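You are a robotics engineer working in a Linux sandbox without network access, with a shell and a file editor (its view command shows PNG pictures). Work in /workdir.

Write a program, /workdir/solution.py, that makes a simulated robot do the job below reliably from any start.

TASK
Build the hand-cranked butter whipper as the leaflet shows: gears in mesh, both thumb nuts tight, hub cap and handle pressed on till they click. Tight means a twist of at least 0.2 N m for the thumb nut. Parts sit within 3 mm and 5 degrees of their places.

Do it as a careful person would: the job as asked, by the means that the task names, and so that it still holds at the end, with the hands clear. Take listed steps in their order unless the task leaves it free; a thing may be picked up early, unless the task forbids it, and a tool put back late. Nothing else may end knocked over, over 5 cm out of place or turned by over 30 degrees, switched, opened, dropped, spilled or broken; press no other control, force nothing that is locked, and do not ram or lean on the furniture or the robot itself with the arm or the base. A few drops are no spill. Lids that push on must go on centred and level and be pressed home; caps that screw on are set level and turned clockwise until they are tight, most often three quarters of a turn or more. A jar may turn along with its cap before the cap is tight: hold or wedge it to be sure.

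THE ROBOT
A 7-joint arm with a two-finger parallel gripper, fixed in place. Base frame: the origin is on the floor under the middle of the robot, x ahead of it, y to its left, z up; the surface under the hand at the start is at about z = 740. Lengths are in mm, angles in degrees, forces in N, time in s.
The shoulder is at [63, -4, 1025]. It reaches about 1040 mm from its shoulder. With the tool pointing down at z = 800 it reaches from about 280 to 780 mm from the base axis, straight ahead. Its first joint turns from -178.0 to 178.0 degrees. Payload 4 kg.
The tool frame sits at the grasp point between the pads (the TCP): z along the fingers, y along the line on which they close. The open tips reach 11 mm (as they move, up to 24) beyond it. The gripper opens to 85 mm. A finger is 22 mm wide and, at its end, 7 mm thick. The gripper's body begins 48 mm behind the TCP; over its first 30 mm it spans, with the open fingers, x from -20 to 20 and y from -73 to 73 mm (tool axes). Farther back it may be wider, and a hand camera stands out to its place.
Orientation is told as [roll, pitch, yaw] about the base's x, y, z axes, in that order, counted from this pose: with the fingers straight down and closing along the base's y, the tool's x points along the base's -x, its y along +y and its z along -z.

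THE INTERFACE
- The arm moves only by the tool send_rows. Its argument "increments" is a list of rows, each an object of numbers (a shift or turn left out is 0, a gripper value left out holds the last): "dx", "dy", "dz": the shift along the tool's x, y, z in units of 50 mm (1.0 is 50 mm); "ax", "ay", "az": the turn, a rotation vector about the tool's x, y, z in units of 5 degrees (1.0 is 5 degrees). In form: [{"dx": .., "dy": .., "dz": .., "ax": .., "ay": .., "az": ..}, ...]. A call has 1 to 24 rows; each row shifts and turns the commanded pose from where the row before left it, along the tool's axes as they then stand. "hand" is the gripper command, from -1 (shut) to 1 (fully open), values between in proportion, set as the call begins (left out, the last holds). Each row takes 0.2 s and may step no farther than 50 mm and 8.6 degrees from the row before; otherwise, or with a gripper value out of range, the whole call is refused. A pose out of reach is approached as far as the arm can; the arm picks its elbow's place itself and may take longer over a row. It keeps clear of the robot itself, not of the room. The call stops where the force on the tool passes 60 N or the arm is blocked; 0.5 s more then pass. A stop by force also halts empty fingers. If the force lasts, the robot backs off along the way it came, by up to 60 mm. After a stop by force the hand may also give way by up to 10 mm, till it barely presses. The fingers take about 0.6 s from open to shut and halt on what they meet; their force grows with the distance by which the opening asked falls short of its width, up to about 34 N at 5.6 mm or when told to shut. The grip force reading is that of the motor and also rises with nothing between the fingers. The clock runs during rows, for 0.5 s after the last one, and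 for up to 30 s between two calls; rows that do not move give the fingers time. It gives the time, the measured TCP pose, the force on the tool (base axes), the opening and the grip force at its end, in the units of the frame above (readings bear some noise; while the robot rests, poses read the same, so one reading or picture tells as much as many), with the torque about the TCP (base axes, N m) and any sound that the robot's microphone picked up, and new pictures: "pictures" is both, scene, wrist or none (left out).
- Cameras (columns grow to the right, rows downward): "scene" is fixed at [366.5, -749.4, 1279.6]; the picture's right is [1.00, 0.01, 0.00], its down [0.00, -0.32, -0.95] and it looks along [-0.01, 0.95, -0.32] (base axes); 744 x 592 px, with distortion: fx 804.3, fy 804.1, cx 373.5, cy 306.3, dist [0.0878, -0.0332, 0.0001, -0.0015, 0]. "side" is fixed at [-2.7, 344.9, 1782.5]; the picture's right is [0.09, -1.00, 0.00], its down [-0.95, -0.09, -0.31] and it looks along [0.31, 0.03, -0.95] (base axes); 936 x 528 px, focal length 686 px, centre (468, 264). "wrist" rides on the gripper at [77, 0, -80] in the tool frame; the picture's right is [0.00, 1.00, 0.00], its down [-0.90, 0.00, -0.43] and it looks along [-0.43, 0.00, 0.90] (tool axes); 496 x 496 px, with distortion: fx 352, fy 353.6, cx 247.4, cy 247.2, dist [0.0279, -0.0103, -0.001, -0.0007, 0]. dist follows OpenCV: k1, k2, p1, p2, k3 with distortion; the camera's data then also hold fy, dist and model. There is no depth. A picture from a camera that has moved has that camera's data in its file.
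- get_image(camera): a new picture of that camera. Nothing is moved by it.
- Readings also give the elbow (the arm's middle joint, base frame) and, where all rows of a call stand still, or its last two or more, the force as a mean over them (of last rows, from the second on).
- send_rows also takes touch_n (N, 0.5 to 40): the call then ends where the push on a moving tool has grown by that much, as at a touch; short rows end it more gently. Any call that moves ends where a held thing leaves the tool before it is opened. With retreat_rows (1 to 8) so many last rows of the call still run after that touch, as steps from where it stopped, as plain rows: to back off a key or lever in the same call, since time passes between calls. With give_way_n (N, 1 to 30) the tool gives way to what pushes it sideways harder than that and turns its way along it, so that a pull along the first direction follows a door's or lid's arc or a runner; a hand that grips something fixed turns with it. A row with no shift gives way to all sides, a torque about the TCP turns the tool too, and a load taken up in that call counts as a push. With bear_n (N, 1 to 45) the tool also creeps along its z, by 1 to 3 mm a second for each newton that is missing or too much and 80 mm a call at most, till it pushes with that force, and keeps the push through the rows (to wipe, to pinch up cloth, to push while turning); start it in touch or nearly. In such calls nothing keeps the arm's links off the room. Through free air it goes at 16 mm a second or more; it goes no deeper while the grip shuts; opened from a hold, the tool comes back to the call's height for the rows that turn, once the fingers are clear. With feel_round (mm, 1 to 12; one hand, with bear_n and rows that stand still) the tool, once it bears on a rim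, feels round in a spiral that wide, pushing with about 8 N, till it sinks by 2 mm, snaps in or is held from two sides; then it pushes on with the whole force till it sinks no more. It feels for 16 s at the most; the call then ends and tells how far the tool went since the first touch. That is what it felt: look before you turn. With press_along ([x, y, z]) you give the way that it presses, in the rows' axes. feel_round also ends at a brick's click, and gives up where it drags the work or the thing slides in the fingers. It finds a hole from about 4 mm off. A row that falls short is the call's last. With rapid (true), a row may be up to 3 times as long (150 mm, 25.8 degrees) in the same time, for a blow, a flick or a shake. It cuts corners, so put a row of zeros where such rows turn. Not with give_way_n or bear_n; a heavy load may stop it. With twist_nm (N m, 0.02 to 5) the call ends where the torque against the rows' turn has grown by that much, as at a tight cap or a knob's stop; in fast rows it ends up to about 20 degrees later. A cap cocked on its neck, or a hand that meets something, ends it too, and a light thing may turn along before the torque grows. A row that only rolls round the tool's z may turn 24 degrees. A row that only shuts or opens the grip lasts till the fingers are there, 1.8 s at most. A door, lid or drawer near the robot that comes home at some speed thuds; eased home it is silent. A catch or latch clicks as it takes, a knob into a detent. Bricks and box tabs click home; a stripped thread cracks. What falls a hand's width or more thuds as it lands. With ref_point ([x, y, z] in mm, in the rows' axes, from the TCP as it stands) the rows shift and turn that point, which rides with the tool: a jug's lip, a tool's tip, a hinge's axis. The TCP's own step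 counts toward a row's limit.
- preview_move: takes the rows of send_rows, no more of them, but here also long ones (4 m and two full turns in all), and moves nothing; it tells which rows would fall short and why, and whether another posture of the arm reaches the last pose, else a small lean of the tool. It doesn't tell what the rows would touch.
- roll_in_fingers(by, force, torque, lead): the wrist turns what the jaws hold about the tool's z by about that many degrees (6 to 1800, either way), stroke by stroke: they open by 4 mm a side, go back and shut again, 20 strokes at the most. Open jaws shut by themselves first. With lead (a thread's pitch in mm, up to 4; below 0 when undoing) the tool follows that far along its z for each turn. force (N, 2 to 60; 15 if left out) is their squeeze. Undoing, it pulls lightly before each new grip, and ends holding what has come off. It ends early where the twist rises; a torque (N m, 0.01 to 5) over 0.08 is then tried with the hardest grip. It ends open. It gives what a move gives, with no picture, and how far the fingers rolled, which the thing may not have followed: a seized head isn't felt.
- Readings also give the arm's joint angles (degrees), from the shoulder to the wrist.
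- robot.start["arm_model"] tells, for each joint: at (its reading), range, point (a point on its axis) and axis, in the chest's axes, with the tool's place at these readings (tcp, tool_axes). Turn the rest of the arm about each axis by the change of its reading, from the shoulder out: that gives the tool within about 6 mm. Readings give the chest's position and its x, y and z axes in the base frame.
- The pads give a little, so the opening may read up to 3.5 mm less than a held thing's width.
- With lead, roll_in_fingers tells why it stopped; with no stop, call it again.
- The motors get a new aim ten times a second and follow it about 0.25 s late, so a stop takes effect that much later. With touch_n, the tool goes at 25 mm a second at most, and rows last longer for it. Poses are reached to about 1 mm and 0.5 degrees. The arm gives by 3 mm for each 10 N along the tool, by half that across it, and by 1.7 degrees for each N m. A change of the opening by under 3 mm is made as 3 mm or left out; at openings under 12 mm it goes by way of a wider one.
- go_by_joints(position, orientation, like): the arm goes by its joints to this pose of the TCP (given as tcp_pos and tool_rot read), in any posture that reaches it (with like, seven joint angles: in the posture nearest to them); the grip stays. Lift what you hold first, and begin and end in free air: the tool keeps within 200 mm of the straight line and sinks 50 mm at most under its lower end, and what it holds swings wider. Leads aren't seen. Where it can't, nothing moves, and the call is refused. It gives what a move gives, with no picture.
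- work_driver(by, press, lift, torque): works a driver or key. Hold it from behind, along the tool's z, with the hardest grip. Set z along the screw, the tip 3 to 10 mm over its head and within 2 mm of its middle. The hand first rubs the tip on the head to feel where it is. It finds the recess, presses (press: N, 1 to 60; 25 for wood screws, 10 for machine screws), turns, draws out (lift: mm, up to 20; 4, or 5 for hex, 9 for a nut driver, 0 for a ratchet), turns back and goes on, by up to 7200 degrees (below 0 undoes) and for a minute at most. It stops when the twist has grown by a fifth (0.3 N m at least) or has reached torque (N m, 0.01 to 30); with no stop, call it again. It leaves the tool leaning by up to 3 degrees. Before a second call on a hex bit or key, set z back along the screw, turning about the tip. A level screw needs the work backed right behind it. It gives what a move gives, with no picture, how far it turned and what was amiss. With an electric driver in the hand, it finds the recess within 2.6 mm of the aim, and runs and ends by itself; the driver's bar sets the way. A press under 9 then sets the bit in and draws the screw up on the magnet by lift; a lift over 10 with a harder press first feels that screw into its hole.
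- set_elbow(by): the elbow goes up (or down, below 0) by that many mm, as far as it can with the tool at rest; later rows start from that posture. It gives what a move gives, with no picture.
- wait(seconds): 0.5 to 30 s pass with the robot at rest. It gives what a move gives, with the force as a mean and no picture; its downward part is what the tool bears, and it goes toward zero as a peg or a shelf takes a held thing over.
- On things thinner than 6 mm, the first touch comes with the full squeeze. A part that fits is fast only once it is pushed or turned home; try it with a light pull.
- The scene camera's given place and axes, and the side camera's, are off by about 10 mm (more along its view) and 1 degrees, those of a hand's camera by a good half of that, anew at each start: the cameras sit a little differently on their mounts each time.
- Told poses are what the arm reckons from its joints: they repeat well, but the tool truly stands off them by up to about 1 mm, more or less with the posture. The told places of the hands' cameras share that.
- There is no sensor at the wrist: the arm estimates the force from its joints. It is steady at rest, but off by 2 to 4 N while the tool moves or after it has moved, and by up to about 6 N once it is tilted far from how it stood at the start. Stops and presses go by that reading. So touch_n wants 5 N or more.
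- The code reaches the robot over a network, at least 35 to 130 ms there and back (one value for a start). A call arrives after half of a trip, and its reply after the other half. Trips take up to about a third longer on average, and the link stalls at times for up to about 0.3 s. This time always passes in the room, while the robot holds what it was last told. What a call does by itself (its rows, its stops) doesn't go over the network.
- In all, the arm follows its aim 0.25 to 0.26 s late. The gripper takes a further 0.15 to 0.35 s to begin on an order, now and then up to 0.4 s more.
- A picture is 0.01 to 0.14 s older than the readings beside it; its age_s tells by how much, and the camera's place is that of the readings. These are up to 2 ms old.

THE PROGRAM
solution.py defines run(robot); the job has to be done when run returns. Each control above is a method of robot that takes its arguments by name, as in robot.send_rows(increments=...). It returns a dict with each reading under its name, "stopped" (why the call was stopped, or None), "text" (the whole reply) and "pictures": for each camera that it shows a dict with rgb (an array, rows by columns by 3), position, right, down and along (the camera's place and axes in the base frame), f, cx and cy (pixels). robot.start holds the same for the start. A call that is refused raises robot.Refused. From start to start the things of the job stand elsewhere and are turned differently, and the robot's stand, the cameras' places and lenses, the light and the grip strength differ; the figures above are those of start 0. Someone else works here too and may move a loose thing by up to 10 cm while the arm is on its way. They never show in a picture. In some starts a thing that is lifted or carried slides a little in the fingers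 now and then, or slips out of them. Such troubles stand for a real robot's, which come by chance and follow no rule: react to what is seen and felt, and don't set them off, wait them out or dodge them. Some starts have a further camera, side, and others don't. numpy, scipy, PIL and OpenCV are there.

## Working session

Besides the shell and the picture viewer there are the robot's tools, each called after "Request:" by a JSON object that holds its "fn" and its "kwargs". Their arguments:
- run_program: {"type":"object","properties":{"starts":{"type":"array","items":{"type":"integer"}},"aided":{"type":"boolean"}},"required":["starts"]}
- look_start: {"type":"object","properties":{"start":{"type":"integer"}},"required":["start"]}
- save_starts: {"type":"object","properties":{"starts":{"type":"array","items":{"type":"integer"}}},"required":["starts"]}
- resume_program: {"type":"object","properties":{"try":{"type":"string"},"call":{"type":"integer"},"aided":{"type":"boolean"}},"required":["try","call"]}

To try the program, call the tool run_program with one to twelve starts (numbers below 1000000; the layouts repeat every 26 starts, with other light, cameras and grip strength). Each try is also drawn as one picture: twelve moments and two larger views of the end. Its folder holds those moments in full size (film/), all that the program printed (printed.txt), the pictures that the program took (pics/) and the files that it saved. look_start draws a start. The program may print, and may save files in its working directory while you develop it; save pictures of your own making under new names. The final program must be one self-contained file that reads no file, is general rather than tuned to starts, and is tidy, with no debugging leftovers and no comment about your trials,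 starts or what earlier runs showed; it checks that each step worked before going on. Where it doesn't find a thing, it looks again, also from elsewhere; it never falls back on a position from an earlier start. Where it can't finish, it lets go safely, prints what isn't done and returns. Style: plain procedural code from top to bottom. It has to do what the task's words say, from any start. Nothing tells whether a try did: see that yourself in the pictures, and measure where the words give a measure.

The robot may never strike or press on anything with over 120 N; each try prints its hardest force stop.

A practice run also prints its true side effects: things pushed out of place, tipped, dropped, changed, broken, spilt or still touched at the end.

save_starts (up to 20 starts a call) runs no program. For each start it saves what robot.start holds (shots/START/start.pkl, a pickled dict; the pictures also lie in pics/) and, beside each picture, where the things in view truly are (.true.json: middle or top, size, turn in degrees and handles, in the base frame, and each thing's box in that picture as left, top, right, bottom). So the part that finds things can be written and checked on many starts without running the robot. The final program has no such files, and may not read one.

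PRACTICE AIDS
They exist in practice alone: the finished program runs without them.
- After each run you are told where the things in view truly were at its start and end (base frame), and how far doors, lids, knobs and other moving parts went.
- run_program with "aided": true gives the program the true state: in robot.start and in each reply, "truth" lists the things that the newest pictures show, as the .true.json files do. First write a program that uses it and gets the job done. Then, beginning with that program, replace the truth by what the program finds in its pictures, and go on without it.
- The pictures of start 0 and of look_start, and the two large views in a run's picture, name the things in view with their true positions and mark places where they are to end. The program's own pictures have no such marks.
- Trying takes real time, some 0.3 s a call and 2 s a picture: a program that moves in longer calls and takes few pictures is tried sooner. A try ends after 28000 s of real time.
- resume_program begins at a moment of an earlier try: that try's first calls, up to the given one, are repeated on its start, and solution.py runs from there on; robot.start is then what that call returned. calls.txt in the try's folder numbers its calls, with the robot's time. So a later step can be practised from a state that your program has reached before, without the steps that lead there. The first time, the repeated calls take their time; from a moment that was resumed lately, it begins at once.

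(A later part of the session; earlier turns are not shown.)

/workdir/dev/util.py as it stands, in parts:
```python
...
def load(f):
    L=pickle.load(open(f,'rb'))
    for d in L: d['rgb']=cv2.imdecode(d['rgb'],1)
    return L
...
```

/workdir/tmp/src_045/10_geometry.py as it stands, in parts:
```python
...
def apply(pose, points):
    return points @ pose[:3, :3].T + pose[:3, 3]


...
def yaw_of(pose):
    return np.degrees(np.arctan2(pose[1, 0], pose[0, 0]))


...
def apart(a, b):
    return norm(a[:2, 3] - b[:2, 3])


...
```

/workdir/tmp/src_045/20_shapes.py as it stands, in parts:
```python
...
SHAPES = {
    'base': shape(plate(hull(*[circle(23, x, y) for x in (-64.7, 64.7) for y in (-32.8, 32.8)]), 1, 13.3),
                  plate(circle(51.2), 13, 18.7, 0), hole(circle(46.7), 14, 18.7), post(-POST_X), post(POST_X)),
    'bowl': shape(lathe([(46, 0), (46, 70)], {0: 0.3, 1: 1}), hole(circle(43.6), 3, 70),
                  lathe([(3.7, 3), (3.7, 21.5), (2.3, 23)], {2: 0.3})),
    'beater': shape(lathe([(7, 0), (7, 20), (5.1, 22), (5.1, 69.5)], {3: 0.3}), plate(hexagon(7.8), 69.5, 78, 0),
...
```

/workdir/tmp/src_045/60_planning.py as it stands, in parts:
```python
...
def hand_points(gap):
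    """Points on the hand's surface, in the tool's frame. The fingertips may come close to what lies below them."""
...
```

View /workdir/runs/045_start332/film.png

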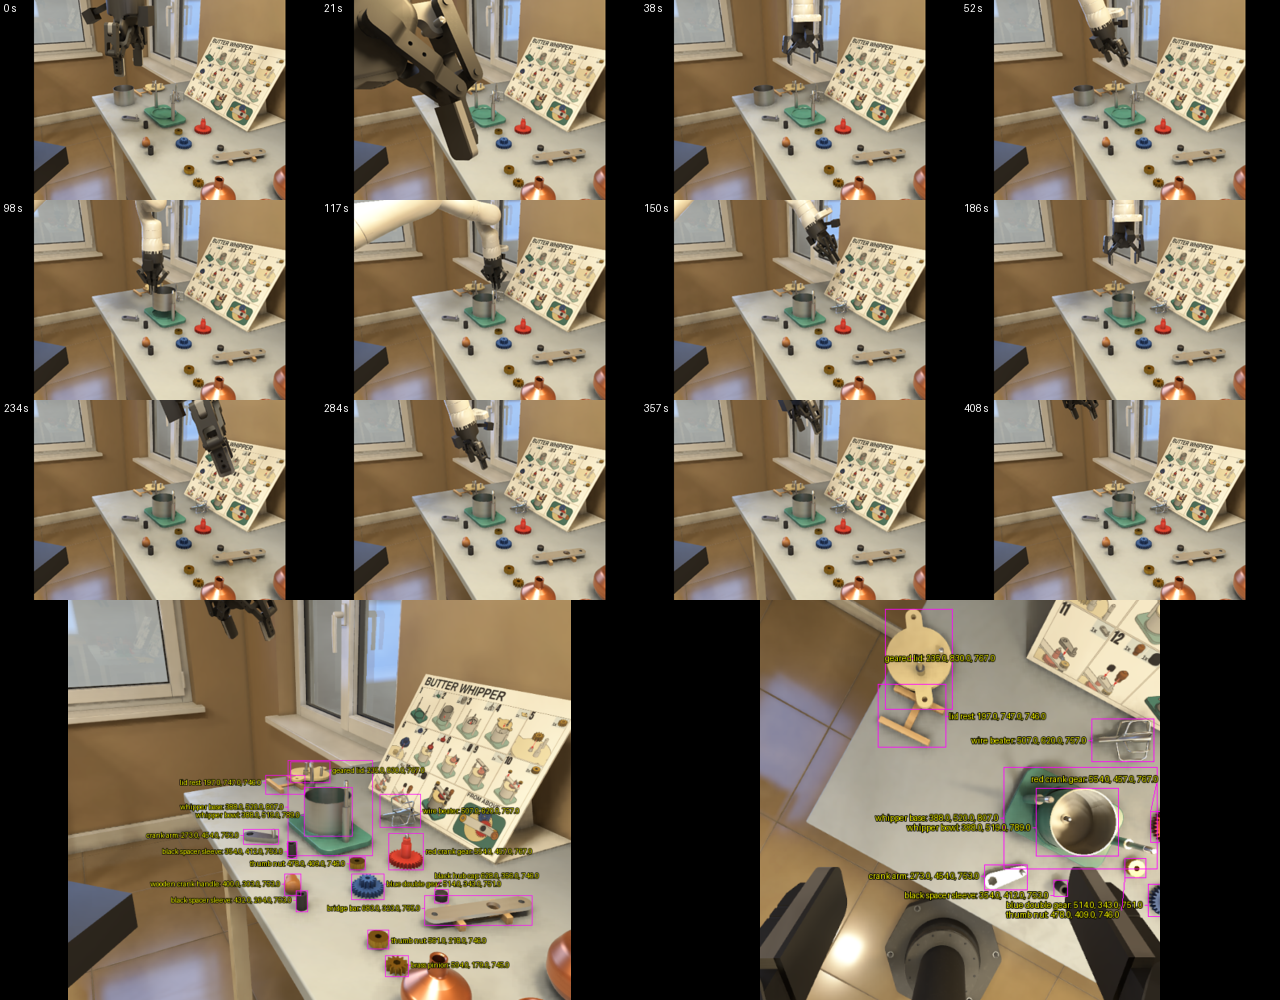

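```bash
cd /workdir && cat src/40_finding.py src/70_survey.py
```

```text
# ---------------------------------------------------------------- finding things on the table

MAP_CORNER, MAP_SIZE, CELL = np.array([-250.0, -440.0]), (640, 736), 2.0
LEVELS = np.array([0, 3, 6, 10, 13, 18, 23, 26, 30, 35, 40, 45, 52, 60, 70, 80, 90, 100, 110])


def from_above(view, image, z, corner=MAP_CORNER, size=MAP_SIZE):
    """Redraws an image of the view as a map of the level z."""
    to_camera = inv(camera_of(view)) @ at(*corner, z)
    warp = view.lens @ (to_camera[:3, [0, 1, 3]] * [CELL, CELL, 1])
    return cv2.warpPerspective(np.float32(image), warp, size, flags=cv2.INTER_LINEAR | cv2.WARP_INVERSE_MAP)


def map_cells():
    return np.dstack(np.meshgrid(np.arange(MAP_SIZE[0]), np.arange(MAP_SIZE[1]))) * CELL + MAP_CORNER


def clear_pixels(view):
    """1 where the fingers and the picture's border leave the view free."""
    height, width = view.rgb.shape[:2]
    pixels = np.dstack(np.meshgrid(np.arange(1.5, width, 4), np.arange(1.5, height, 4), 1.0))
    points = apply(camera_of(view), 300 * pixels.reshape(-1, 3) @ inv(view.lens).T)
    clear = np.uint8(~behind_fingers(view, points, 4 if S.calibrated else 9)).reshape(pixels.shape[:2])
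    clear = cv2.erode(clear, np.ones((5, 5)), borderValue=0)
    return np.float32(cv2.resize(clear, (width, height), interpolation=cv2.INTER_NEAREST))


def tone(rgb):
    """Brightness, redness and yellowness on a log scale."""
    return np.log(np.float32(rgb) + 4) @ np.float32([[1 / 3, 1, 0.5], [1 / 3, -1, 0.5], [1 / 3, 0, -1]])


def spot_base(views):
    """A rough pose of the base, the largest green patch on the table, or None."""
    green, seen = 0, 0
    for view in views:
        clear = clear_pixels(view)
        green += from_above(view, clear * (tone(view.rgb)[..., 1] < -0.22), TABLE + 13)
        seen += from_above(view, clear, TABLE + 13)
    patches = cv2.morphologyEx(np.uint8(green > 0.3 * seen + 0.3), cv2.MORPH_OPEN, np.ones((5, 5)))
    outlines = cv2.findContours(patches, cv2.RETR_EXTERNAL, cv2.CHAIN_APPROX_NONE)[0]
    outline = max(outlines, key=cv2.contourArea, default=None)
    if outline is None or cv2.contourArea(outline) * CELL ** 2 < 12000:
        return None
    middle, (width, length), angle = cv2.minAreaRect(outline)
    return at(*np.array(middle) * CELL + MAP_CORNER, TABLE, angle + 90 * (length > width))


def fit_mount(views, base, spreads=(3, 3, 3, 0.4, 0.4, 0.4, 3, 3, 0, 2), spans=COARSE):
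    """Corrects the camera's mount together with the base's pose, and returns the latter."""
    values, _ = adjust(lambda v: [(w, visible_edges(w, SHAPES['base'], base @ at(*v[6:]))) for w in views],
                       lambda v: [inv(camera_of(w) @ nudge(v)) @ base @ at(*v[6:]) for w in views], spreads, spans)
    S.mount = S.mount @ nudge(values)
    return base @ at(*values[6:])


def tones_at(view, points):
    pixels = np.int32(project(view, apply(inv(camera_of(view)), points)) + 0.5)
    shown = (pixels > 4).all(1) & (pixels < np.array(view.rgb.shape[1::-1]) - 5).all(1)
    shown &= ~behind_fingers(view, points, 3)
    return tone(view.rgb[pixels[shown, 1], pixels[shown, 0]])


def table_tone(views, base):
    """The table's tone: that of most of the surface round the base."""
    spots = np.column_stack([ring(np.linspace(110, 200, 400), np.arange(400) * 137.5), np.zeros(400)])
    return np.median(np.vstack([tones_at(view, apply(base, spots)) for view in views]), axis=0)


def has_tone(name, tones):
    low, high = KINDS[name].tones + S.table_tone
    return ((tones > low) & (tones < high)).all(-1)


def coloured_like(name, pose, views):
    """Whether the visible skin of a thing at that pose has the thing's colour, and the leaflet its print."""
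    form = SHAPES[name]
    points, tones = form.skin[::len(form.skin) // 300 + 1], []
    for view in views:
        eye = apply(inv(pose), camera_of(view)[:3, 3])
        shown = points if form.solid is None else points[~behind_solid(form, points + 1.2 * unit(eye - points), eye)]
        tones.append(tones_at(view, apply(pose, shown)))
    tones = np.vstack(tones)
    if len(tones) < 20 or name == 'leaflet' and np.median(np.abs(np.diff(tones[:, 0]))) < 0.05:
        return False
    overexposed = tones[:, 0] > np.log(235)
    return (has_tone(name, tones) | overexposed).mean() > 0.35


def layers_of(view):
    """For each pixel: its edge (a vector at twice the gradient's angle), that it counts, and if it is bare table."""
    light = np.log(view.rgb + 20)
    right, down = camera_of(view)[0, :2] + 1j * camera_of(view)[1, :2]
    edge = ((cv2.Sobel(light, -1, 1, 0) * right + cv2.Sobel(light, -1, 0, 1) * down) ** 2).sum(2) / 64
    edge = edge / (np.abs(edge) + 0.06 ** 2)
    off = tone(cv2.GaussianBlur(view.rgb, (0, 0), 1.2)) - S.table_tone
    bare = (np.abs(off[..., 0] + 0.1) < 0.65) & (np.abs(off[..., 1]) < 0.15) & (np.abs(off[..., 2]) < 0.27)
    bare = cv2.morphologyEx(np.uint8(bare), cv2.MORPH_OPEN, np.ones((7, 7)))
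    return np.float32(np.dstack([edge.real, edge.imag, np.ones_like(bare), bare]) * view.clear[..., None])


def level_maps(views, floor=TABLE, corner=MAP_CORNER, size=MAP_SIZE):
    """Maps of the levels over a floor: the edges on which the views agree, how many see each, and bare table behind."""
    for view in views:
        view.clear = clear_pixels(view)
    layers = [cv2.GaussianBlur(layers_of(view), (0, 0), 0.9) for view in views]
    maps = SimpleNamespace(floor=floor, corner=corner, size=size, edges=[], seen=[], bare=[])
    for z in LEVELS:
        total = sum(from_above(view, layer, floor + z, corner, size) for view, layer in zip(views, layers))
        maps.edges.append(total[..., :2] / np.maximum(total[..., 2:3], 1.3))
        maps.seen.append(np.float16(total[..., 2]))
        maps.bare.append(np.float16(total[..., 3]))
    maps.tones = sum(from_above(view, tone(view.rgb) * view.clear[..., None], floor + LEVELS[3], corner, size)
                     for view in views)
    maps.tones /= np.maximum(maps.seen[3], 0.01)[..., None]
    return maps


def table_in(maps):
    """The map's cells that belong to the table."""
    bare = cv2.morphologyEx(np.uint8(maps.bare[0] > 0.75 * maps.seen[0] + 0.45), cv2.MORPH_OPEN, np.ones((13, 13)))
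    outlines = cv2.findContours(bare, cv2.RETR_EXTERNAL, cv2.CHAIN_APPROX_NONE)[0]
    if not outlines:
        raise Missing('the table is nowhere to be seen')
    table = cv2.fillConvexPoly(np.zeros_like(bare), cv2.convexHull(max(outlines, key=cv2.contourArea)), 1)
    return cv2.erode(table, np.ones((9, 9))) > 0


def candidates(name, stance, maps, area):
    """The poses at which a part, lying as in stance, agrees best with the maps' edges and tones, with scores.

    Small parts are only sought in the area.
    """
    form = SHAPES.get(name + ' blur', SHAPES[name])
    eye = apply(inv(stance), np.array([0, 0, 3000.0]))
    rows = contour(form, eye)
    if form.solid is not None:
        rows = rows[~behind_solid(form, rows[:, :3] + 0.9 * rows[:, 6:9], eye)]
    points, ways = apply(stance, rows[:, :3]), rows[:, 3:6] @ stance[:2, :3].T
    keep = np.flatnonzero((points[:, 2] < LEVELS[-1]) & (norm(ways, axis=1) > 0.4))
    keep = keep[np.linspace(0, len(keep) - 1, 70).astype(int)]
    spots, levels = points[keep, :2] @ [1, 1j], np.abs(points[keep, 2:] - LEVELS).argmin(1)
    normals = -(unit(ways[keep]) @ [1, 1j]) ** 2 * rows[keep, 9] / rows[keep, 9].sum()
    size = np.abs(spots).max()
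    coarse = 1 if size < 40 else 2 if size < 120 else 4
    cell, pad = CELL * coarse, int(size / CELL / coarse) + 2
    width, height = maps.size[0] // coarse, maps.size[1] // coarse
    edges = {(k, c): np.pad(cv2.resize(maps.edges[k][..., c], (width, height), interpolation=cv2.INTER_AREA), pad)
             for k in set(levels) for c in (0, 1)}
    best, best_yaw = np.zeros((2, height, width), np.float32)
    period = 360 if tilt_of(stance) > 45 else 0 if KINDS[name].teeth else KINDS[name].period
    for yaw in np.arange(0, period or 1, np.degrees(cell / size)):
        spin, score = np.exp(1j * np.radians(yaw)), np.zeros_like(best)
        for spot, level, normal in zip(spots * spin / cell + pad + pad * 1j, levels, normals * spin ** 2):
            window = np.s_[round(spot.imag):round(spot.imag) + height, round(spot.real):round(spot.real) + width]
            cv2.scaleAdd(edges[level, 0][window], normal.real, score, score)
            cv2.scaleAdd(edges[level, 1][window], normal.imag, score, score)
        best_yaw[score > best] = yaw
        best = np.maximum(best, score)
    if name == 'crank':  # its steel is much like the table, but its hole shows dark
        light = maps.tones[..., 0]
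        dark = np.clip(cv2.GaussianBlur(light, (0, 0), 5) - cv2.GaussianBlur(light, (0, 0), 1.5), 0, 0.5)
        hubs = np.arange(width) + 1j * np.c_[:height] + stance[0, 3] / CELL * np.exp(1j * np.radians(best_yaw))
        best += cv2.remap(dark, np.float32(hubs.real), np.float32(hubs.imag), cv2.INTER_LINEAR)
    elif size < 40 and name != 'beater':
        toned = np.float32(has_tone(name, maps.tones) & ~(has_tone('lid', maps.tones) & (maps.floor > TABLE)))
        best += cv2.GaussianBlur(toned, (0, 0), size / cell / 2) - cv2.GaussianBlur(toned, (0, 0), size / cell * 1.5)
    if size < 40:
        best *= cv2.erode(np.uint8(area), np.ones((5, 5)))
    poses = []
    for _ in range(10 if size < 60 else 4):
        _, score, _, (u, v) = cv2.minMaxLoc(best)
        x, y = (np.array([u, v]) + 0.5) * cell + maps.corner - CELL / 2
        poses.append((at(x, y, maps.floor, best_yaw[v, u]) @ stance, score))
        cv2.circle(best, (u, v), int(max(14, size / 2) / cell), 0, -1)
    return poses


def height_of(name):
    return SHAPES[name].skin[:, 2].max() + 0.5


def floor_of(name, pose):
    """The height of a thing's lowest point."""
    return apply(pose, SHAPES[name].skin)[:, 2].min() - 0.5


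def perched(name, pose):
    return floor_of(name, pose) > TABLE + 8


def settle(name, pose, views, others=(), may_lean=False):
    """Fits a loose part that lies within a few mm of the pose, trying the turns at which it looks alike."""
    may_lean = may_lean or KINDS[name].period and (len(KINDS[name].stances) > 1 or tilt_of(pose) > 45)
    spreads = [4, 4, 3, 3, 3, 4] if may_lean else [4, 4, 0.4, 0, 0, 4]
    scale = max(view.lens[0, 0] / norm((camera_of(view) - pose)[:3, 3]) for view in views)
    spans = np.geomspace(4 * max(1, scale), 2.5, 4)
    if KINDS[name].teeth and scale < 1.6:
        pose, spans = fit(name + ' blur', pose, views, spreads, others, spans)[0], (3, 2.5, 2)
    options = [pose @ turn(z=a) for a in KINDS[name].turns]
    if not KINDS[name].period and abs(pose[2, 2]) < 0.7:
        options = [spun(pose, a, pose @ at(z=height_of(name) / 2)) for a in range(0, 360, 45)]
    pose = best_of(fit(name, option, views, spreads, others, spans) for option in options)[0]
    if name + ' detail' in SHAPES:
        pose = max([pose @ turn(z=a) for a in np.arange(0, KINDS[name].period - 1, 360 / (KINDS[name].teeth or 2))],
                   key=lambda option: max(0.12, agreement(name + ' detail', option, views, others)))
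    return fit(name, pose, views, spreads, others)


def settle_askew(name, pose, views, others=()):
    """Fits a part that leans on something, starting from the pose tipped to each side."""
    middle = pose @ at(*SHAPES[name].skin.mean(0))
    starts = [middle @ turn(*lean) @ inv(middle) @ pose for lean in ring(15, np.arange(0, 360, 90))]
    pose = best_of(settle(name, start, views, others, True) for start in starts)[0]
    return settle(name, pose, views, others, True)


def footprint(name, pose, margin=0):
    """The map's cells under a thing."""
    spots = (apply(pose, SHAPES[name].skin[::7])[:, :2] - MAP_CORNER) / CELL
    cells = np.zeros(MAP_SIZE[::-1], np.uint8)
    cv2.fillConvexPoly(cells, np.int32(hull(spots) + 0.5), 1)
    return cv2.dilate(cells, np.ones((1 + 2 * int(margin / CELL),) * 2)) > 0


def overlapping(name, pose, thing):
    cells, others = footprint(name, pose), footprint(thing.name, thing.pose)
    return (cells & others).sum() > 0.4 * min(cells.sum(), others.sum())


def still_there(thing, views):
    fixed = thing.built or thing.name == 'leaflet'
    return fixed or agreement(thing.name, thing.pose, views) > 0.5 * KINDS[thing.name].least


def vacant(area):
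    """The cells of the area on which no known thing stands."""
    return area & ~np.any([footprint(thing.name, thing.pose, 6) for thing in S.things], axis=0)


def has_tumbled(name, pose):
    return name in TUMBLES and tilt_of(pose) > 45


def all_but(thing):
    return [other for other in S.things if other is not thing]


def obstacles_of(things):
    return cKDTree(np.vstack([apply(thing.pose, SHAPES[thing.name].skin) for thing in things]))


def doubt(name, pose):
    """What speaks against a find: that it was tried in vain, or has tumbled, above all where nothing could lie."""
    amount = 0.1 * sum(norm((pose - spot)[:3, 3]) < 8 for spot in S.tried_in_vain)
    if has_tumbled(name, pose):
        amount += 0.1 if perched(name, pose) else 1.05 - S.free_table[footprint(name, pose)].mean()
        amount += floor_of(name, pose) < TABLE - 5
    return amount


def rests_on(whipper, name, pose, slack):
    """Whether a part at that pose touches the whipper, and is not just a likeness of one of its parts."""
    rims = apply(pose, SHAPES[name].edges[:, :3])
    gaps = whipper.query(rims[rims[:, 2] > floor_of(name, pose) + 3], distance_upper_bound=3)[0]
    touches = whipper.query(apply(pose, SHAPES[name].skin[::11]), distance_upper_bound=slack)[0].min() < slack
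    return touches and (gaps < 2).mean() < 0.5


def sightings(name, views, maps, area, fallen):
    """The poses at which the views may show a part, each with the share of edges shown and its score on the maps."""
    found = []
    for stance in [*KINDS[name].stances, *tumbled_stances(name) * fallen]:
        for rank, (pose, score) in enumerate(candidates(name, stance, maps, area)):
            showing = [view for view in views if len(tones_at(view, apply(pose, SHAPES[name].skin[::200])))]
            if showing and coloured_like(name, pose, showing):
                pose, share = settle(name, pose, showing)
                if fallen and rank < 3 and share < 0.6 and len(showing) > 1 and stance is KINDS[name].stances[0]:
                    leaning, better = settle_askew(name, pose, showing)
                    dbg('   askew', share, better, leaning[:3, 3], tilt_of(leaning), floor_of(name, leaning))
                    if better > max(0.5, share + 0.15):
                        pose, share = leaning, better
                found.append((pose, share, score))
    return found


def find_things(names, views, maps, area, strictness=1.0, fallen=False):
    """Adds the things of these names that the views show on the table to S.things. Returns the names that are left."""
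    offers, names = [], list(names)
    for name in sorted(set(names)):
        for pose, share, score in sightings(name, views, maps, area, fallen):
            share -= doubt(name, pose)
            if share > strictness * KINDS[name].least:
                merit = score - 1 - apart(pose, S.base.pose) / 2000 if name == 'leaflet' else share
                offers.append((merit, name, pose))
    for _, name, pose in sorted(offers, key=lambda offer: -offer[0]):
        rivals = [thing for thing in S.things if overlapping(name, pose, thing)]
        if name in names and not any(still_there(thing, views) for thing in rivals):
            for thing in rivals:
                thing.lost = True
            names.remove(name)
            S.things.append(SimpleNamespace(name=name, pose=pose, built=False, lost=False))
    return names


PERCHES = (15, 88, 101, 114, 126, 138, 149)  # the heights at which the whipper may hold up a part


def from_afar(view):
    """The view at half its resolution."""
    return SimpleNamespace(**{**vars(view), 'rgb': cv2.pyrDown(view.rgb), 'lens': np.diag([0.5, 0.5, 1]) @ view.lens})


def find_on_whipper(name, views):
    """Adds a part that has fallen on the whipper to S.things. Returns whether the views show one."""
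    parts, views = [thing for thing in S.things if thing.built], [from_afar(view) for view in views]
    whipper, others = obstacles_of(parts), [(SHAPES[part.name], part.pose) for part in parts]
    stances = [stance for stance in KINDS[name].stances if stance is not ON_REST]
    stack = [level_maps(views, TABLE + z, S.base.pose[:2, 3] - 80 * CELL, (160, 160)) for z in PERCHES]
    area, offers = cv2.circle(np.zeros((160, 160), np.uint8), (80, 80), 54, 1, -1), []
    for stance in stances + tumbled_stances(name) * (not KINDS[name].teeth):
        guesses = sorted([found for maps in stack for found in candidates(name, stance, maps, area)],
                         key=lambda found: -found[1])
        likely = (pose for pose, _ in guesses if rests_on(whipper, name, pose, 9) and coloured_like(name, pose, views))
        fits = [settle(name, pose, views, others, True) for pose in islice(likely, 8 if stance is stances[0] else 4)]
        if stance is stances[0]:
            fits += [settle_askew(name, pose, views, others) for pose, _ in sorted(fits, key=lambda f: -f[1])[:3]]
        for pose, share in fits:
            share = min(share, 1.5 * agreement(name, pose, views)) - doubt(name, pose)  # most must be in plain view
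            dbg('   perch', 0, share, (inv(S.base.pose) @ pose)[:3, 3], tilt_of(pose), rests_on(whipper, name, pose, 4))
            if share > 0.55 and rests_on(whipper, name, pose, 4):
                offers.append((pose, share))
    if offers:
        S.things.append(SimpleNamespace(name=name, pose=best_of(offers)[0], built=False, lost=False))
    return bool(offers)


def map_the_rest(maps):
    """Fills whatever else stands on the table with points, and notes where the table is open to view and free."""
    standing = S.table & (maps.seen[0] > 1.5) & (maps.bare[0] < 0.6)
    for thing in S.things:
        standing &= ~footprint(thing.name, thing.pose, 10)
    standing = cv2.dilate(cv2.morphologyEx(np.uint8(standing), cv2.MORPH_OPEN, np.ones((6, 6))), np.ones((9, 9))) > 0
    cells, points = map_cells(), [[0, 0, 0]]
    for z, bare in zip(LEVELS, maps.bare):
        spots = cells[::2, ::2][(standing & (bare < 0.6))[::2, ::2]]
        points.append(np.column_stack([spots, np.full(len(spots), TABLE + z)]))
    S.foreign = cKDTree(np.vstack(points))
    S.open_table = S.table & ~(standing & (maps.bare[np.searchsorted(LEVELS, 52)] < 0.6))
    edges = np.max([norm(level, axis=2) for level in maps.edges[:8]], axis=0)
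    free = (maps.bare[0] > 0.5 * maps.seen[0] + 0.7) & (cv2.dilate(edges, np.ones((5, 5))) < 0.4)
    for thing in S.things:
        free |= footprint(thing.name, thing.pose, 20)
    for thing in S.things:
        if thing.name in ('lid', 'bar', 'leaflet'):  # the lid and the bar leave a rest behind
            free &= ~footprint(thing.name, thing.pose, 10)
    S.free_table = cv2.morphologyEx(np.uint8(free & S.table & ~standing), cv2.MORPH_OPEN, np.ones((19, 19))) > 0


# ---------------------------------------------------------------- looking over the table

def vantage(angle, distance, z=1085.0, lean=25.0, yaw=180.0):
    """A tool pose for looking; at a lean of 25 degrees the camera looks straight down."""
    return polar(angle, distance, z) @ turn(z=yaw) @ DOWN @ turn(y=lean)


def look_from(vantages):
    return [look(route(pose), 85) for pose in vantages]


def take_normal_posture():
    joints = S.reply['joint angles']
    if abs(joints[2]) > 35 or abs(joints[4]) > 60 or min(joints[3], joints[5]) < 0:
        angle = float(np.clip(azimuth(S.tool), 0, 70))
        goal = vantage(angle, 560, 1085)
        orientation = Rotation.from_matrix((goal @ DOWN)[:3, :3]).as_euler('xyz', degrees=True)
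        if S.aim[2, 3] < 1010:
            send(upwards(1030 - S.aim[2, 3]))
        with suppress(S.robot.Refused):
            note(S.robot.go_by_joints(position=goal[:3, 3].tolist(), orientation=orientation.tolist(),
                                      like=[angle, 20, 0, 70, 0, 65, 0]))
            S.aim = S.tool


def sweep(shift=0):
    """Pictures of the whole table within reach: an outer row and an inner one."""
    take_normal_posture()
    outer = [vantage(angle - shift, 585, 1085 + 4 * shift) for angle in np.linspace(-24, 81, 8)]
    inner = [vantage(angle - shift, 420, 1050 + 4 * shift) for angle in np.linspace(-15, 80, 6)]
    return look_from(inner[::-1] + outer)


def look_all_round(base):
    """Pictures of the base from four sides and from straight above."""
    angle, distance = azimuth(base), min(radius(base), 640)
    poses = [vantage(angle, distance, TABLE + 225, 0, 180 + roll) for roll in (-115, -40, 40, 115)]
    return look_from(poses + [vantage(angle, distance - 30, TABLE + 230)])


def calibrate(base, far_views):
    """Learns how the camera sits on the hand from pictures of the base. Returns the base's pose."""
    views = look_all_round(base)
    base = spot_base(views)
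    if base is not None:
        base = fit_mount(views, base, [6, 6, 6, 0.6, 0.6, 0.6, 8, 8, 0, 4], (16, 12, 10, 8, 6, 5))
        for used in (views, views + far_views, views + far_views):
            base = fit_mount(used, base)
        share = min(agreement('base', base, [view]) for view in views)
        dbg('calibration', share, S.mount[:3, 3], rotvec(S.mount))
        if share > 0.35:
            return base
    S.mount = np.eye(4)
    return None


def survey_table():
    """Calibrates the camera, and finds the parts and what stands near them."""
    missing = [step.name for step in STEPS] + ['leaflet']
    views = []
    for shift in (0, 7, -7):
        views = views[-14:] + sweep(shift)
        if not S.calibrated:
            rough = spot_base(views[-14:])
            pose = None if rough is None else calibrate(rough, views[-14:])
            if pose is None:
                views = []
                continue
            S.base, S.calibrated = SimpleNamespace(name='base', pose=pose, built=True, lost=False), True
            S.things, S.table_tone = [S.base], table_tone(views, pose)
        maps = level_maps(views)
        S.table = table_in(maps)
        missing = find_things(missing, views, maps, vacant(S.table))
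        map_the_rest(maps)
        dbg('survey, missing', missing)
        if set(missing) <= {'leaflet'}:
            return
    if not S.calibrated:
        raise Missing('the base is nowhere to be seen')


def search(name, stray=None):
    """Looks for a part about the place of the stray one, on the whipper, then all over the table. Lists its find."""
    known, S.things = S.things, all_but(stray)
    near = stray.pose if stray else S.base.pose
    angle, distance = np.clip(azimuth(near), -20, 72), np.clip(radius(near) - 40, 400, 585)
    close = [vantage(angle + side, distance - 50 * (side == 0), 1050) for side in (-11, 0, 11)]
    views = []
    for shift, strictness in ((None, 1.0), (0, 0.95), (7, 0.8)):
        views += look_from(close) if shift is None else sweep(shift)
        maps = level_maps(views)
        area = S.open_table if shift else vacant(S.free_table if stray else S.open_table) & (maps.seen[0] > 1.5)
        found = not find_things([name], views, maps, area, strictness, fallen=True)
        if found or shift is None and find_on_whipper(name, look_all_round(S.base.pose)):
            dbg('found again', name, S.things[-1].pose[:3, 3], 'tilt', tilt_of(S.things[-1].pose), 'from', near[:3, 3])
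            return S.things[-1:]
    S.things = known
    return []
```

```bash
cd /workdir && grep -h "around" runs/0[34]*/log.txt | awk '{for(i=1;i<=NF;i++) if($i=="left") print $(i+1)}' | awk '{n++; if($1>2.5){m++; s=s" "$1}} END{print n,m,s}'; for d in runs/0[34]*; do [ -f $d/log.txt ] && awk -v d=$d '/ plan /{p=$0} /around/{for(i=1;i<=NF;i++) if($i=="left" && $(i+1)>2.5) print d, p, "|", $0}' $d/log.txt; done | cut -c1-230
```

```text
929 26  42.1 31.5 33.33 32.57 31.64 31.36 22.31 58.07 55.18 55.59 43.88 7.8 7.82 7.97 7.93 7.7 7.73 8.86 9.16 8.24 8.26 8.81 8.27 8.83 39.31 31.13
runs/040_start160 78 crank plan 400.01 [152.4 704.2 811.8] lean 40.0 rolls -105.93 -42.56 | 82   around 47 left 42.1 0.69 [-0.3  0.   0.1] [-0.6 -0.1 42.4]
runs/040_start160 85 crank plan 405.51 [156.2 704.4 812.9] lean 32.0 rolls -100.23 -98.49 | 89   around 50 left 31.5 0.66 [ 0.  -0.1  0.1] [ 0.   0.  31.7]
runs/040_start160 92 crank plan 404.08 [153.  704.1 812.6] lean 40.0 rolls -105.87 -42.56 | 96   around 53 left 33.33 0.69 [-0.1 -0.4  0.1] [ 0.6 -0.5 33.8]
runs/040_start160 99 crank plan 401.26 [153.  704.4 812.7] lean 40.0 rolls -105.81 -42.56 | 103   around 56 left 32.57 0.69 [-0.1  0.1  0.1] [ 0.4  0.3 32.6]
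runs/040_start160 106 crank plan 402.46 [152.9 704.  812.7] lean 40.0 rolls -105.89 -42.56 | 110   around 59 left 31.64 0.68 [ 0.  -0.3  0.1] [ 0.5 -0.4 31.9]
runs/040_start160 113 crank plan 401.09 [152.7 704.2 812.9] lean 40.0 rolls -105.85 -42.56 | 117   around 62 left 31.36 0.68 [-0.2 -0.1  0. ] [ 0.1 -0.3 31.5]
runs/040_start162 209 red gear plan 72.61 [431.6 220.  812.4] lean 55.09 rolls 86.8 -43.94 | 213   around 140 left 22.31 0.09 [0.1 0.4 0. ] [ 0.3  0.1 23.1]
runs/041_start233 67 beater plan 319.71 [406.4 618.7 817. ] lean 56.07 rolls 131.79 -54.15 | 71   around 50 left 58.07 0.57 [ 0.  -0.1 -0.1] [ 7.5  6.6 58.4]
runs/041_start233 74 beater plan 319.97 [402.9 619.2 820.4] lean 37.26 rolls 123.52 -51.1 | 78   around 53 left 55.18 0.53 [-0.4  0.3 -0. ] [ 5.9  9.4 55.4]
runs/041_start233 81 beater plan 315.87 [403.  616.5 817.4] lean 56.11 rolls 74.95 -54.15 | 86   around 56 left 55.59 0.54 [ 0.2 -0.1  0.1] [ 7.2  8.9 55.8]
runs/041_start233 89 beater plan 317.31 [401.5 619.8 820.2] lean 35.01 rolls 101.7 -51.1 | 93   around 59 left 43.88 0.55 [ 0.3  0.  -0.1] [ 5.1  6.7 44.1]
runs/043_start316 112 pinion plan 75.55 [ 96.5 797.7 815. ] lean 45.38 rolls -40.47 31.16 | 117   around 84 left 7.8 0.29 [-0.7 -0.4 -0. ] [0.5 1.1 8. ]
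runs/043_start316 120 pinion plan 72.2 [ 92.2 797.6 810.3] lean 55.0 rolls -35.83 -20.67 | 125   around 87 left 7.82 0.52 [ 0.   0.5 -0. ] [-0.8  1.2  7.8]
runs/043_start316 128 pinion plan 77.73 [ 92.9 798.  810.3] lean 55.0 rolls -36.19 -20.75 | 133   around 90 left 7.97 0.46 [ 0.4  0.4 -0. ] [0.1 1.  8.1]
runs/043_start316 136 pinion plan 75.38 [ 98.1 797.8 815. ] lean 45.39 rolls -40.17 31.39 | 141   around 93 left 7.93 0.29 [ 0.5 -0.3 -0. ] [0.3 1.2 7.8]
runs/043_start316 196 pinion plan 79.85 [156.6 752.3 814.6] lean 45.28 rolls -30.97 31.24 | 200   around 137 left 7.7 0.77 [-0.3 -0.3  0. ] [-0.5 -0.   7.4]
runs/043_start317 103 pinion plan 73.2 [103.2 817.6 816.4] lean 56.24 rolls -48.6 57.03 | 108   around 75 left 7.73 0.47 [-0.1 -0.  -0. ] [-0.7  0.4  7.8]
runs/043_start317 111 pinion plan 75.58 [107.5 819.8 818.2] lean 46.75 rolls -46.61 49.97 | 116   around 78 left 8.86 0.22 [-0.2  0.1 -0. ] [0.2 0.8 8.9]
runs/043_start317 119 pinion plan 72.72 [ 98.8 823.1 810.2] lean 55.0 rolls -35.76 57.07 | 124   around 81 left 9.16 0.36 [-0.6 -0.5 -0. ] [-0.9  0.5  9.2]
runs/043_start317 127 pinion plan 78.75 [100.5 824.4 810.2] lean 55.0 rolls -35.62 57.07 | 132   around 84 left 8.24 0.47 [-1.5 -1.1 -0. ] [-0.2  0.6  8.7]
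runs/043_start317 137 pinion plan 81.84 [ 97.9 824.1 810.4] lean 55.01 rolls -35.26 56.89 | 142   around 88 left 8.26 0.57 [-0.   0.1 -0. ] [-0.3  0.3  8.4]
runs/043_start317 147 pinion plan 80.71 [ 96.4 826.  813.9] lean 55.47 rolls -26.19 56.71 | 152   around 92 left 8.81 0.44 [-0.9 -0.9 -0. ] [-1.   1.1  9. ]
runs/043_start317 155 pinion plan 74.95 [103.4 821.8 812.8] lean 55.23 rolls -42.0 56.78 | 160   around 95 left 8.27 0.49 [ 0.1  0.4 -0. ] [-0.8  0.4  8.6]
runs/043_start317 163 pinion plan 75.93 [109.7 819.5 817.7] lean 46.61 rolls -45.97 49.84 | 168   around 98 left 8.83 0.22 [ 0.5  0.7 -0. ] [-0.2  0.7  8.9]
runs/045_start332 45 beater plan 66.79 [476.  618.5 817.2] lean 56.13 rolls -65.81 47.65 | 50   around 32 left 39.31 0.56 [-0.5  0.2 -0.1] [-0.3  0.4 39.7]
runs/045_start332 76 beater plan 59.54 [475.8 618.6 817.6] lean 56.15 rolls -65.99 47.63 | 81   around 57 left 31.13 0.55 [-0.2 -0.1  0.1] [ 0.4  1.4 32.1]
```

```bash
cd /workdir && cat > tmp/q2.py <<'E'
exec(open('/workdir/dev/lab.py').read())
L=pickle.load(open('runs/045_start332/shots.pkl','rb'))
for k in (32,57):
    x=L[k]; P=apply(x['tool'],hand_points(22))
    print(k,[(n,round(float(cKDTree(apply(p,SHAPES[n].skin)).query(P)[0].min()),1)) for n,p,b in x['things'] if apart(p,x['tool'])<400])
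    print([ (n,p[:3,3],yaw_of(p)) for n,p,b in x['things'] if n=='leaflet'])
E
python tmp/q2.py; cat src/85_setting.py
```

```text
32 [('base', 16.3), ('sleeve', 171.5), ('sleeve', 300.1), ('cap', 269.2), ('lid', 165.0), ('handle', 258.7), ('bar', 320.8), ('nut', 163.8), ('crank', 160.4), ('blue gear', 220.0), ('red gear', 133.6), ('bowl', 10.8), ('leaflet', 62.0), ('beater', 10.4)]
[('leaflet', array([545.06, 645.69, 742.6 ]), np.float64(-44.343846956012484))]
57 [('base', 17.3), ('sleeve', 170.2), ('sleeve', 299.6), ('cap', 268.3), ('lid', 160.7), ('handle', 258.1), ('bar', 320.3), ('nut', 161.4), ('crank', 158.4), ('blue gear', 218.1), ('red gear', 131.3), ('bowl', 11.8), ('leaflet', 57.1), ('beater', 9.7)]
[('leaflet', array([545.06, 645.69, 742.6 ]), np.float64(-44.343846956012484))]


# ---------------------------------------------------------------- setting a part on

def step_of(name, host, spot, z, entry, period=0, mate=None, twist=0, rise=0):
    """A part goes to a spot of its host, z over the table and entry mm below where it first meets what takes it.

    It fits at every period degrees (0: at any turn) from the turn of its mate, or else of its host; where it
    sticks, it is tried twist degrees further. It is lined up rise mm over its seat.
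    """
    return SimpleNamespace(name=name, host=host, spot=spot, z=z, entry=entry, period=period, mate=mate, twist=twist,
                           rise=rise or entry + 14)


STEPS = [
    step_of('bowl', 'base', (0, 0), 14, 5, rise=30),
    step_of('beater', 'bowl', (0, 0), 20, 17, rise=72),
    step_of('lid', 'base', (0, 0), 84, 50, 180),
    step_of('pinion', 'lid', (0, 0), 90, 10, 60, 'beater', 10, rise=38),
    step_of('blue gear', 'lid', BLUE_XY, 90.3, 25, 360 / 24, 'pinion', 2.5),
    step_of('red gear', 'lid', (RED_X, 0), 103, 21, 360 / 28, 'blue gear', 2.2),
    step_of('sleeve', 'base', (-POST_X, 0), 90, 44),
    step_of('sleeve', 'base', (POST_X, 0), 90, 44),
    step_of('bar', 'base', (0, 0), 116, 41, 360),
    step_of('nut', 'base', (-POST_X, 0), 129.3, 4.7),
    step_of('nut', 'base', (POST_X, 0), 129.3, 4.7, rise=30),
    step_of('crank', 'red gear', (0, 0), 138.5, 19, 60, twist=3),
    step_of('cap', 'red gear', (0, 0), 150.5, 6.5),
    step_of('handle', 'crank', (CRANK_LENGTH, 0, 24), 147.5, 14),
]
PRESSED = ('cap', 'handle')
DROOP = at(9) @ turn(y=3.6) @ at(-9)  # the crank tips over the edge of the hub until it rests on the nut


def built(name):
    return next(thing for thing in S.things if thing.name == name and thing.built)


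def seats(step):
    """The poses in which the step's part fits, each with a cost."""
    x, y = (built(step.host).pose @ at(*step.spot))[:2, 3]
    mate = built(step.mate or step.host).pose
    yaw = yaw_of(mate) if step.period else 0
    if step.name in ('blue gear', 'red gear'):  # a gap faces a tooth of the mate's twelve
        towards = np.degrees(np.arctan2(y - mate[1, 3], x - mate[0, 3]))
        yaw = towards + 180 + (0.5 - (yaw - towards) / 30) * step.period
    poses = [at(x, y, TABLE + step.z, yaw + angle) for angle in np.arange(0, 359, step.period or 15)]
    off_line = [wrap(yaw_of(pose) - yaw_of(S.base.pose)) for pose in poses]
    if step.name == 'lid':  # the crank's side should be within easy reach
        return [(pose, (max(0, radius(pose @ at(POST_X)) - 640) / 6) ** 2) for pose in poses]
    if step.name == 'red gear':  # its hexagon should let the crank lie along the bar
        return [(pose, abs(wrap(off, 60)) / 3) for pose, off in zip(poses, off_line)]
    return [(pose, 0) for pose, off in zip(poses, off_line) if step.name != 'crank' or abs(off) <= 30]


def shift_whipper(change):
    for thing in S.things:
        if thing.built:
            thing.pose = change @ thing.pose


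def fit_whipper(view, spread, spans):
    """How far all that is built has moved as one, and the share of its edges that the view bears out."""
    parts = [thing for thing in S.things if thing.built]
    edges = [(view, visible_edges(view, SHAPES[part.name], part.pose, screens(part))) for part in parts]
    eye, rests = inv(camera_of(view)) @ S.base.pose, [inv(S.base.pose) @ part.pose for part in parts]
    values, share = adjust(lambda v: edges, lambda v: [eye @ at(*v) @ rest for rest in rests],
                           [spread, spread, 0, 0.7 * spread], spans)
    return S.base.pose @ at(*values) @ inv(S.base.pose), share


def inspect_whipper():
    """Looks straight down on the whipper with the empty hand and measures where it stands. Returns the view."""
    for attempt in range(3):
        view, = look_from([vantage(azimuth(S.base.pose), radius(S.base.pose) - 30, TABLE + 225)])
        change, share = fit_whipper(view, 3, COARSE)
        if share < 0.45:
            change, share = best_of([(change, share), fit_whipper(view, 10, (20, 16, 12, 10) + COARSE)])
        dbg('  whipper', view.index, share, (change @ S.base.pose - S.base.pose)[:3, 3], yaw_of(change))
        if share > 0.33 - 0.06 * attempt:  # a part that has fallen on it hides some of its edges
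            shift_whipper(change)
            return view
        rough = spot_base(sweep(7 * attempt))
        if rough is not None:
            rough = rough @ turn(z=180 * (abs(wrap(yaw_of(rough) - yaw_of(S.base.pose))) > 90))
            shift_whipper(rough @ inv(S.base.pose))
    raise Missing('the whipper is nowhere to be seen')


def line_up(step, seat, height):
    """Holds the part over its seat and looks at both. Returns the seat as the picture shows it."""
    above = raised(seat @ inv(S.held.grip), height)
    view = look(carrying(above) if apart(above, S.aim) > 10 else straight_to(above, 15))
    check_grip(view)
    change, share = fit_whipper(view, 0.05, FINE)
    moved, better = fit_whipper(view, 3, COARSE)
    dbg('  whipper', share, (change @ seat - seat)[:2, 3], yaw_of(change), 'free', better, (moved @ seat - seat)[:2, 3], yaw_of(moved))
    if max(share, better) < 0.15:
        raise Trouble('the whipper is no longer where it was')
    shift_whipper(moved if better > max(share + 0.15, 0.45) else change)
    seat = min([pose for pose, _ in seats(step)], key=lambda pose: abs(wrap(yaw_of(pose) - yaw_of(seat))))
    dbg('  off', (S.held.pose - seat)[:3, 3], rotvec(S.held.pose @ inv(seat)))
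    return seat


def set_on(step, seat):
    """Lowers the held part on to its seat, feeling round for the way in where it stops short."""
    seat = line_up(step, seat, step.rise)
    left = step.entry
    for attempt in range(13):
        outside = left > step.entry - 4
        if attempt % 4 == 1 and outside:
            seat = line_up(step, seat, step.entry + 5)
        elif attempt:
            send(upwards(4))
        stray = ring(max(0, attempt - 1) ** 0.5 * (0.8 if outside else 0.3), 137.5 * attempt)[0]
        tried = at(*stray) @ seat @ turn(z=step.twist * (0, 1, -1, 2, -2, 3)[attempt % 6])
        left = lower(tried @ inv(S.held.grip), 6 + attempt // 3)
        dbg('  lowered', attempt, 'left', left, (S.tool @ S.held.grip - tried)[:2, 3], S.reply['contact_force'])
        if left < 2 or step.name in PRESSED and left < step.entry - 5:
            return tried
    raise Trouble('it does not go on')


def check_seated(thing):
    """Makes sure that the part sits where it was let go, and measures how it and the gears have settled."""
    view, seat = inspect_whipper(), thing.pose
    pose, share = fit(thing.name, seat, [view], [1, 1, 2, 0, 0, 3], screens(thing), COARSE)
    dbg('  seated', share, (pose - seat)[:3, 3], wrap(yaw_of(pose) - yaw_of(seat)))
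    if share < 0.3 or apart(pose, seat) > 4:
        known, thing.built = S.things, False
        if any(apart(found.pose, seat) > 4 for found in search(thing.name, thing)):
            raise Trouble('it has fallen off')
        S.things = known
    thing.built = True
    for part in S.things:
        if part is thing or part.built and part.name in ('lid', 'pinion', 'blue gear', 'red gear', 'crank'):
            spread = 0.7 if part is thing else 0.1
            turns = range(-9, 10, 3) if part.name == 'crank' else [0]  # its edges are easily taken for the bar's
            pose, share = best_of(fit(part.name, spun(part.pose, angle, part.pose), [view],
                                      [spread, spread, 0, 0, 0, 3], screens(part)) for angle in turns)
            if share > 0.3:
                part.pose = pose


def fit_part(step):
    """Brings the step's part from the table to its seat. Returns the part."""
    seat = fetch(step.name, seats(step), step.rise)
    thing, S.heard = S.held, ''
    thing.pose = set_on(step, seat)
    if step.name == 'crank':
        angle = wrap(yaw_of(S.base.pose) - yaw_of(thing.pose))
        send(circling(at_level(S.aim, S.tool), angle, thing.pose, 0))
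        thing.pose = spun(thing.pose, angle, thing.pose) @ DROOP
    let_go()
    check_seated(thing)
    if step.name == 'lid' and abs(wrap(yaw_of(thing.pose) - yaw_of(S.base.pose))) > 90:
        S.base.pose = S.base.pose @ turn(z=180)
    return thing


# ---------------------------------------------------------------- screwing and pressing

PITCH = 1.25
NUT_SEAT = TABLE + 122
NUT_GAP = 36
FIRM_GRIP = 34


def circling(tool, angle, pivot, climb, pace=15):
    """Poses that carry the tool round the pivot's vertical, at most pace degrees apart."""
    count = int(np.ceil(max(abs(angle), 1) / (pace if tilt_of(tool) > 179.5 else min(pace, 8))))
    return [raised(spun(tool, angle * k / count, pivot), climb * k / count) for k in range(1, count + 1)]


def choose_stroke(nut):
    """The tool's pose at the start of a stroke on the seated nut, and how far it can turn from there."""
    obstacles, hand = obstacles_of(all_but(nut)), hand_points(NUT_GAP)
    frame, options = at(*nut.pose[:2, 3], NUT_SEAT + 3, azimuth(nut.pose) + 180), []
    for lean in (0, 8, 16, 24):
        tools = [tool_at(frame @ turn(z=angle), lean) for angle in range(120, -121, -15)]
        costs = [lean / 2 + strain(tool, 12) + crowding(obstacles, tool, hand) for tool in tools]
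        for first in range(len(tools)):
            for count in range(3, min(13, len(tools) - first)):
                options.append((200 / count + max(costs[first:first + count + 1]), tools[first], 15 * count))
    dbg('  stroke plan', [(c, 180 - tilt_of(t), arm_for(t).roll, s) for c, t, s in [min(options, key=lambda option: option[0])]][0])
    return min(options, key=lambda option: option[0])[1:]


def stroke(nut, start, span, pace=15, **guards):
    """Grips the nut, turns it clockwise, lets go and turns back. Returns how far it went, and whether it resisted."""
    set_gap(0)
    if abs(S.reply['finger_gap'] - HOLDS['nut'].width) > 2.5:
        raise Trouble('the fingers did not close on the nut')
    S.squeeze, height = S.reply['grasp_force'], nut.pose[2, 3] - NUT_SEAT
    resisted = not send(circling(S.aim, -span, nut.pose, -min(height, PITCH * span / 360) - 0.3, pace), **guards)
    turned = wrap(yaw_of(start) - yaw_of(S.tool) - 90) + 90
    dbg('  stroke', resisted, turned, 'z', (S.tool - raised(start, height))[:3, 3], S.reply['contact_force'], S.squeeze, S.reply['finger_gap'], S.reply['clock'])
    height = max(0, height - PITCH * turned / 360)
    nut.pose = at(*nut.pose[:2, 3], NUT_SEAT + height)
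    set_gap(NUT_GAP)
    S.aim, again = at_level(S.aim, S.tool), raised(start, height)
    back = wrap(yaw_of(start) - yaw_of(S.aim) - 90) + 90
    send(circling(S.aim, back, nut.pose, again[2, 3] - S.aim[2, 3]) + [again])
    return turned, resisted


def tighten(nut):
    """Turns a nut down its thread until it resists twice, and then as hard as the pads hold."""
    start, span = choose_stroke(nut)
    first = raised(start, nut.pose[2, 3] - NUT_SEAT)
    send(route(raised(first, 12)), NUT_GAP)
    if lower(first, 7, 0) > 2.5:
        raise Trouble('the fingers did not get round the nut')
    left, stops = (nut.pose[2, 3] - NUT_SEAT) / PITCH * 360 + 60, 0
    while stops < 2 and left > -1200:
        turned, resisted = stroke(nut, start, span, twist_nm=0.25)
        left -= max(turned, 30)
        stops = stops + 1 if resisted and turned < 40 and left < 0 else 0
    stroke(nut, start, 45)
    for _ in range(round(FIRM_GRIP - S.squeeze)):  # weak fingers slip early; a lasting twist draws the nut further on
        stroke(nut, start, 45, pace=2)
    go_up()
    view, seat = inspect_whipper(), at(*nut.pose[:2, 3], NUT_SEAT)
    pose = best_of(fit('nut', raised(seat, z), [view], [0.2, 0.2, 2, 0, 0, 0], screens(nut)) for z in (0, 3, 7))[0]
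    dbg('  nut down', stops, int(2162 - left), (pose - seat)[:3, 3])
    nut.pose = seat
    if pose[2, 3] > NUT_SEAT + 3:
        nut.pose = pose
        raise Trouble('the nut has not gone down')


def clicked():
    return max(S.heard.rfind('snap'), S.heard.rfind('click')) > S.heard.rfind('pop')


def press_home(thing):
    """Presses on a part's top with the shut fingers until it clicks."""
    top = raised(thing.pose, height_of(thing.name))
    frame = at(*top[:3, 3], azimuth(top) + 180)
    obstacles, hand = obstacles_of(all_but(thing)), hand_points(0)
    goal = min([frame @ turn(z=yaw) @ DOWN @ turn(y=lean) @ at(z=-fingertip(0))
                for lean in (0, 4, 8, 12, 16) for yaw in range(-90, 91, 30)],
               key=lambda tool: strain(tool, 12) + crowding(obstacles, tool, hand))
    send(route(raised(goal, 12)), 0)
    lower(goal, beyond=5)
    touching = S.aim
    for _ in range(8):
        if clicked() or abs(S.reply['contact_force'][2]) > 40:
            break
        send(line(S.aim, raised(S.aim, -4), 1.5))
        dbg('  press', (S.tool - goal)[:3, 3], S.reply['contact_force'])
    send(line(S.aim, raised(touching, 10), 8))
    go_up()
    check_seated(thing)
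    if not clicked():
        raise Trouble('it did not click')


# ---------------------------------------------------------------- the job

def back_off():
    """Leaves the hand empty and clear of everything."""
    if S.held:
        put_down(S.held.home)
    elif overhead(S.aim)[2, 3] > S.aim[2, 3] + 1:
        let_go()


def build(step):
    """Does one step of the leaflet; after trouble it backs off, looks at the whipper and tries again."""
    thing, S.shunned = None, []
    for attempt in range(9):
        try:
            if attempt:
                back_off()
                if S.shunned:
                    take_normal_posture()
                inspect_whipper()
            if not (thing and thing.built):
                thing = fit_part(step)
            if step.name == 'nut':
                tighten(thing)
            if step.name in PRESSED:
                press_home(thing)
            return
        except Missing:
            raise
        except Trouble as trouble:
            print(f'{step.name}: {trouble}')
            dbg('TROUBLE', step.name, trouble)
    raise Trouble(f'no way with the {step.name}')


def run(robot):
    S.robot, S.held, S.heard, S.things, S.camera_places = robot, None, '', [], []
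    S.mount, S.calibrated, S.tried_in_vain, S.shunned = np.eye(4), False, [], []
    note(robot.start)
    S.aim = S.tool
    todo = list(STEPS)
    try:
        survey_table()
        while todo:
            build(todo[0])
            todo.pop(0)
    except (Trouble, robot.Refused) as trouble:
        print(f'Stopped ({trouble}). Not done:', ', '.join(step.name for step in todo))
        with suppress(Trouble, robot.Refused):
            back_off()
```

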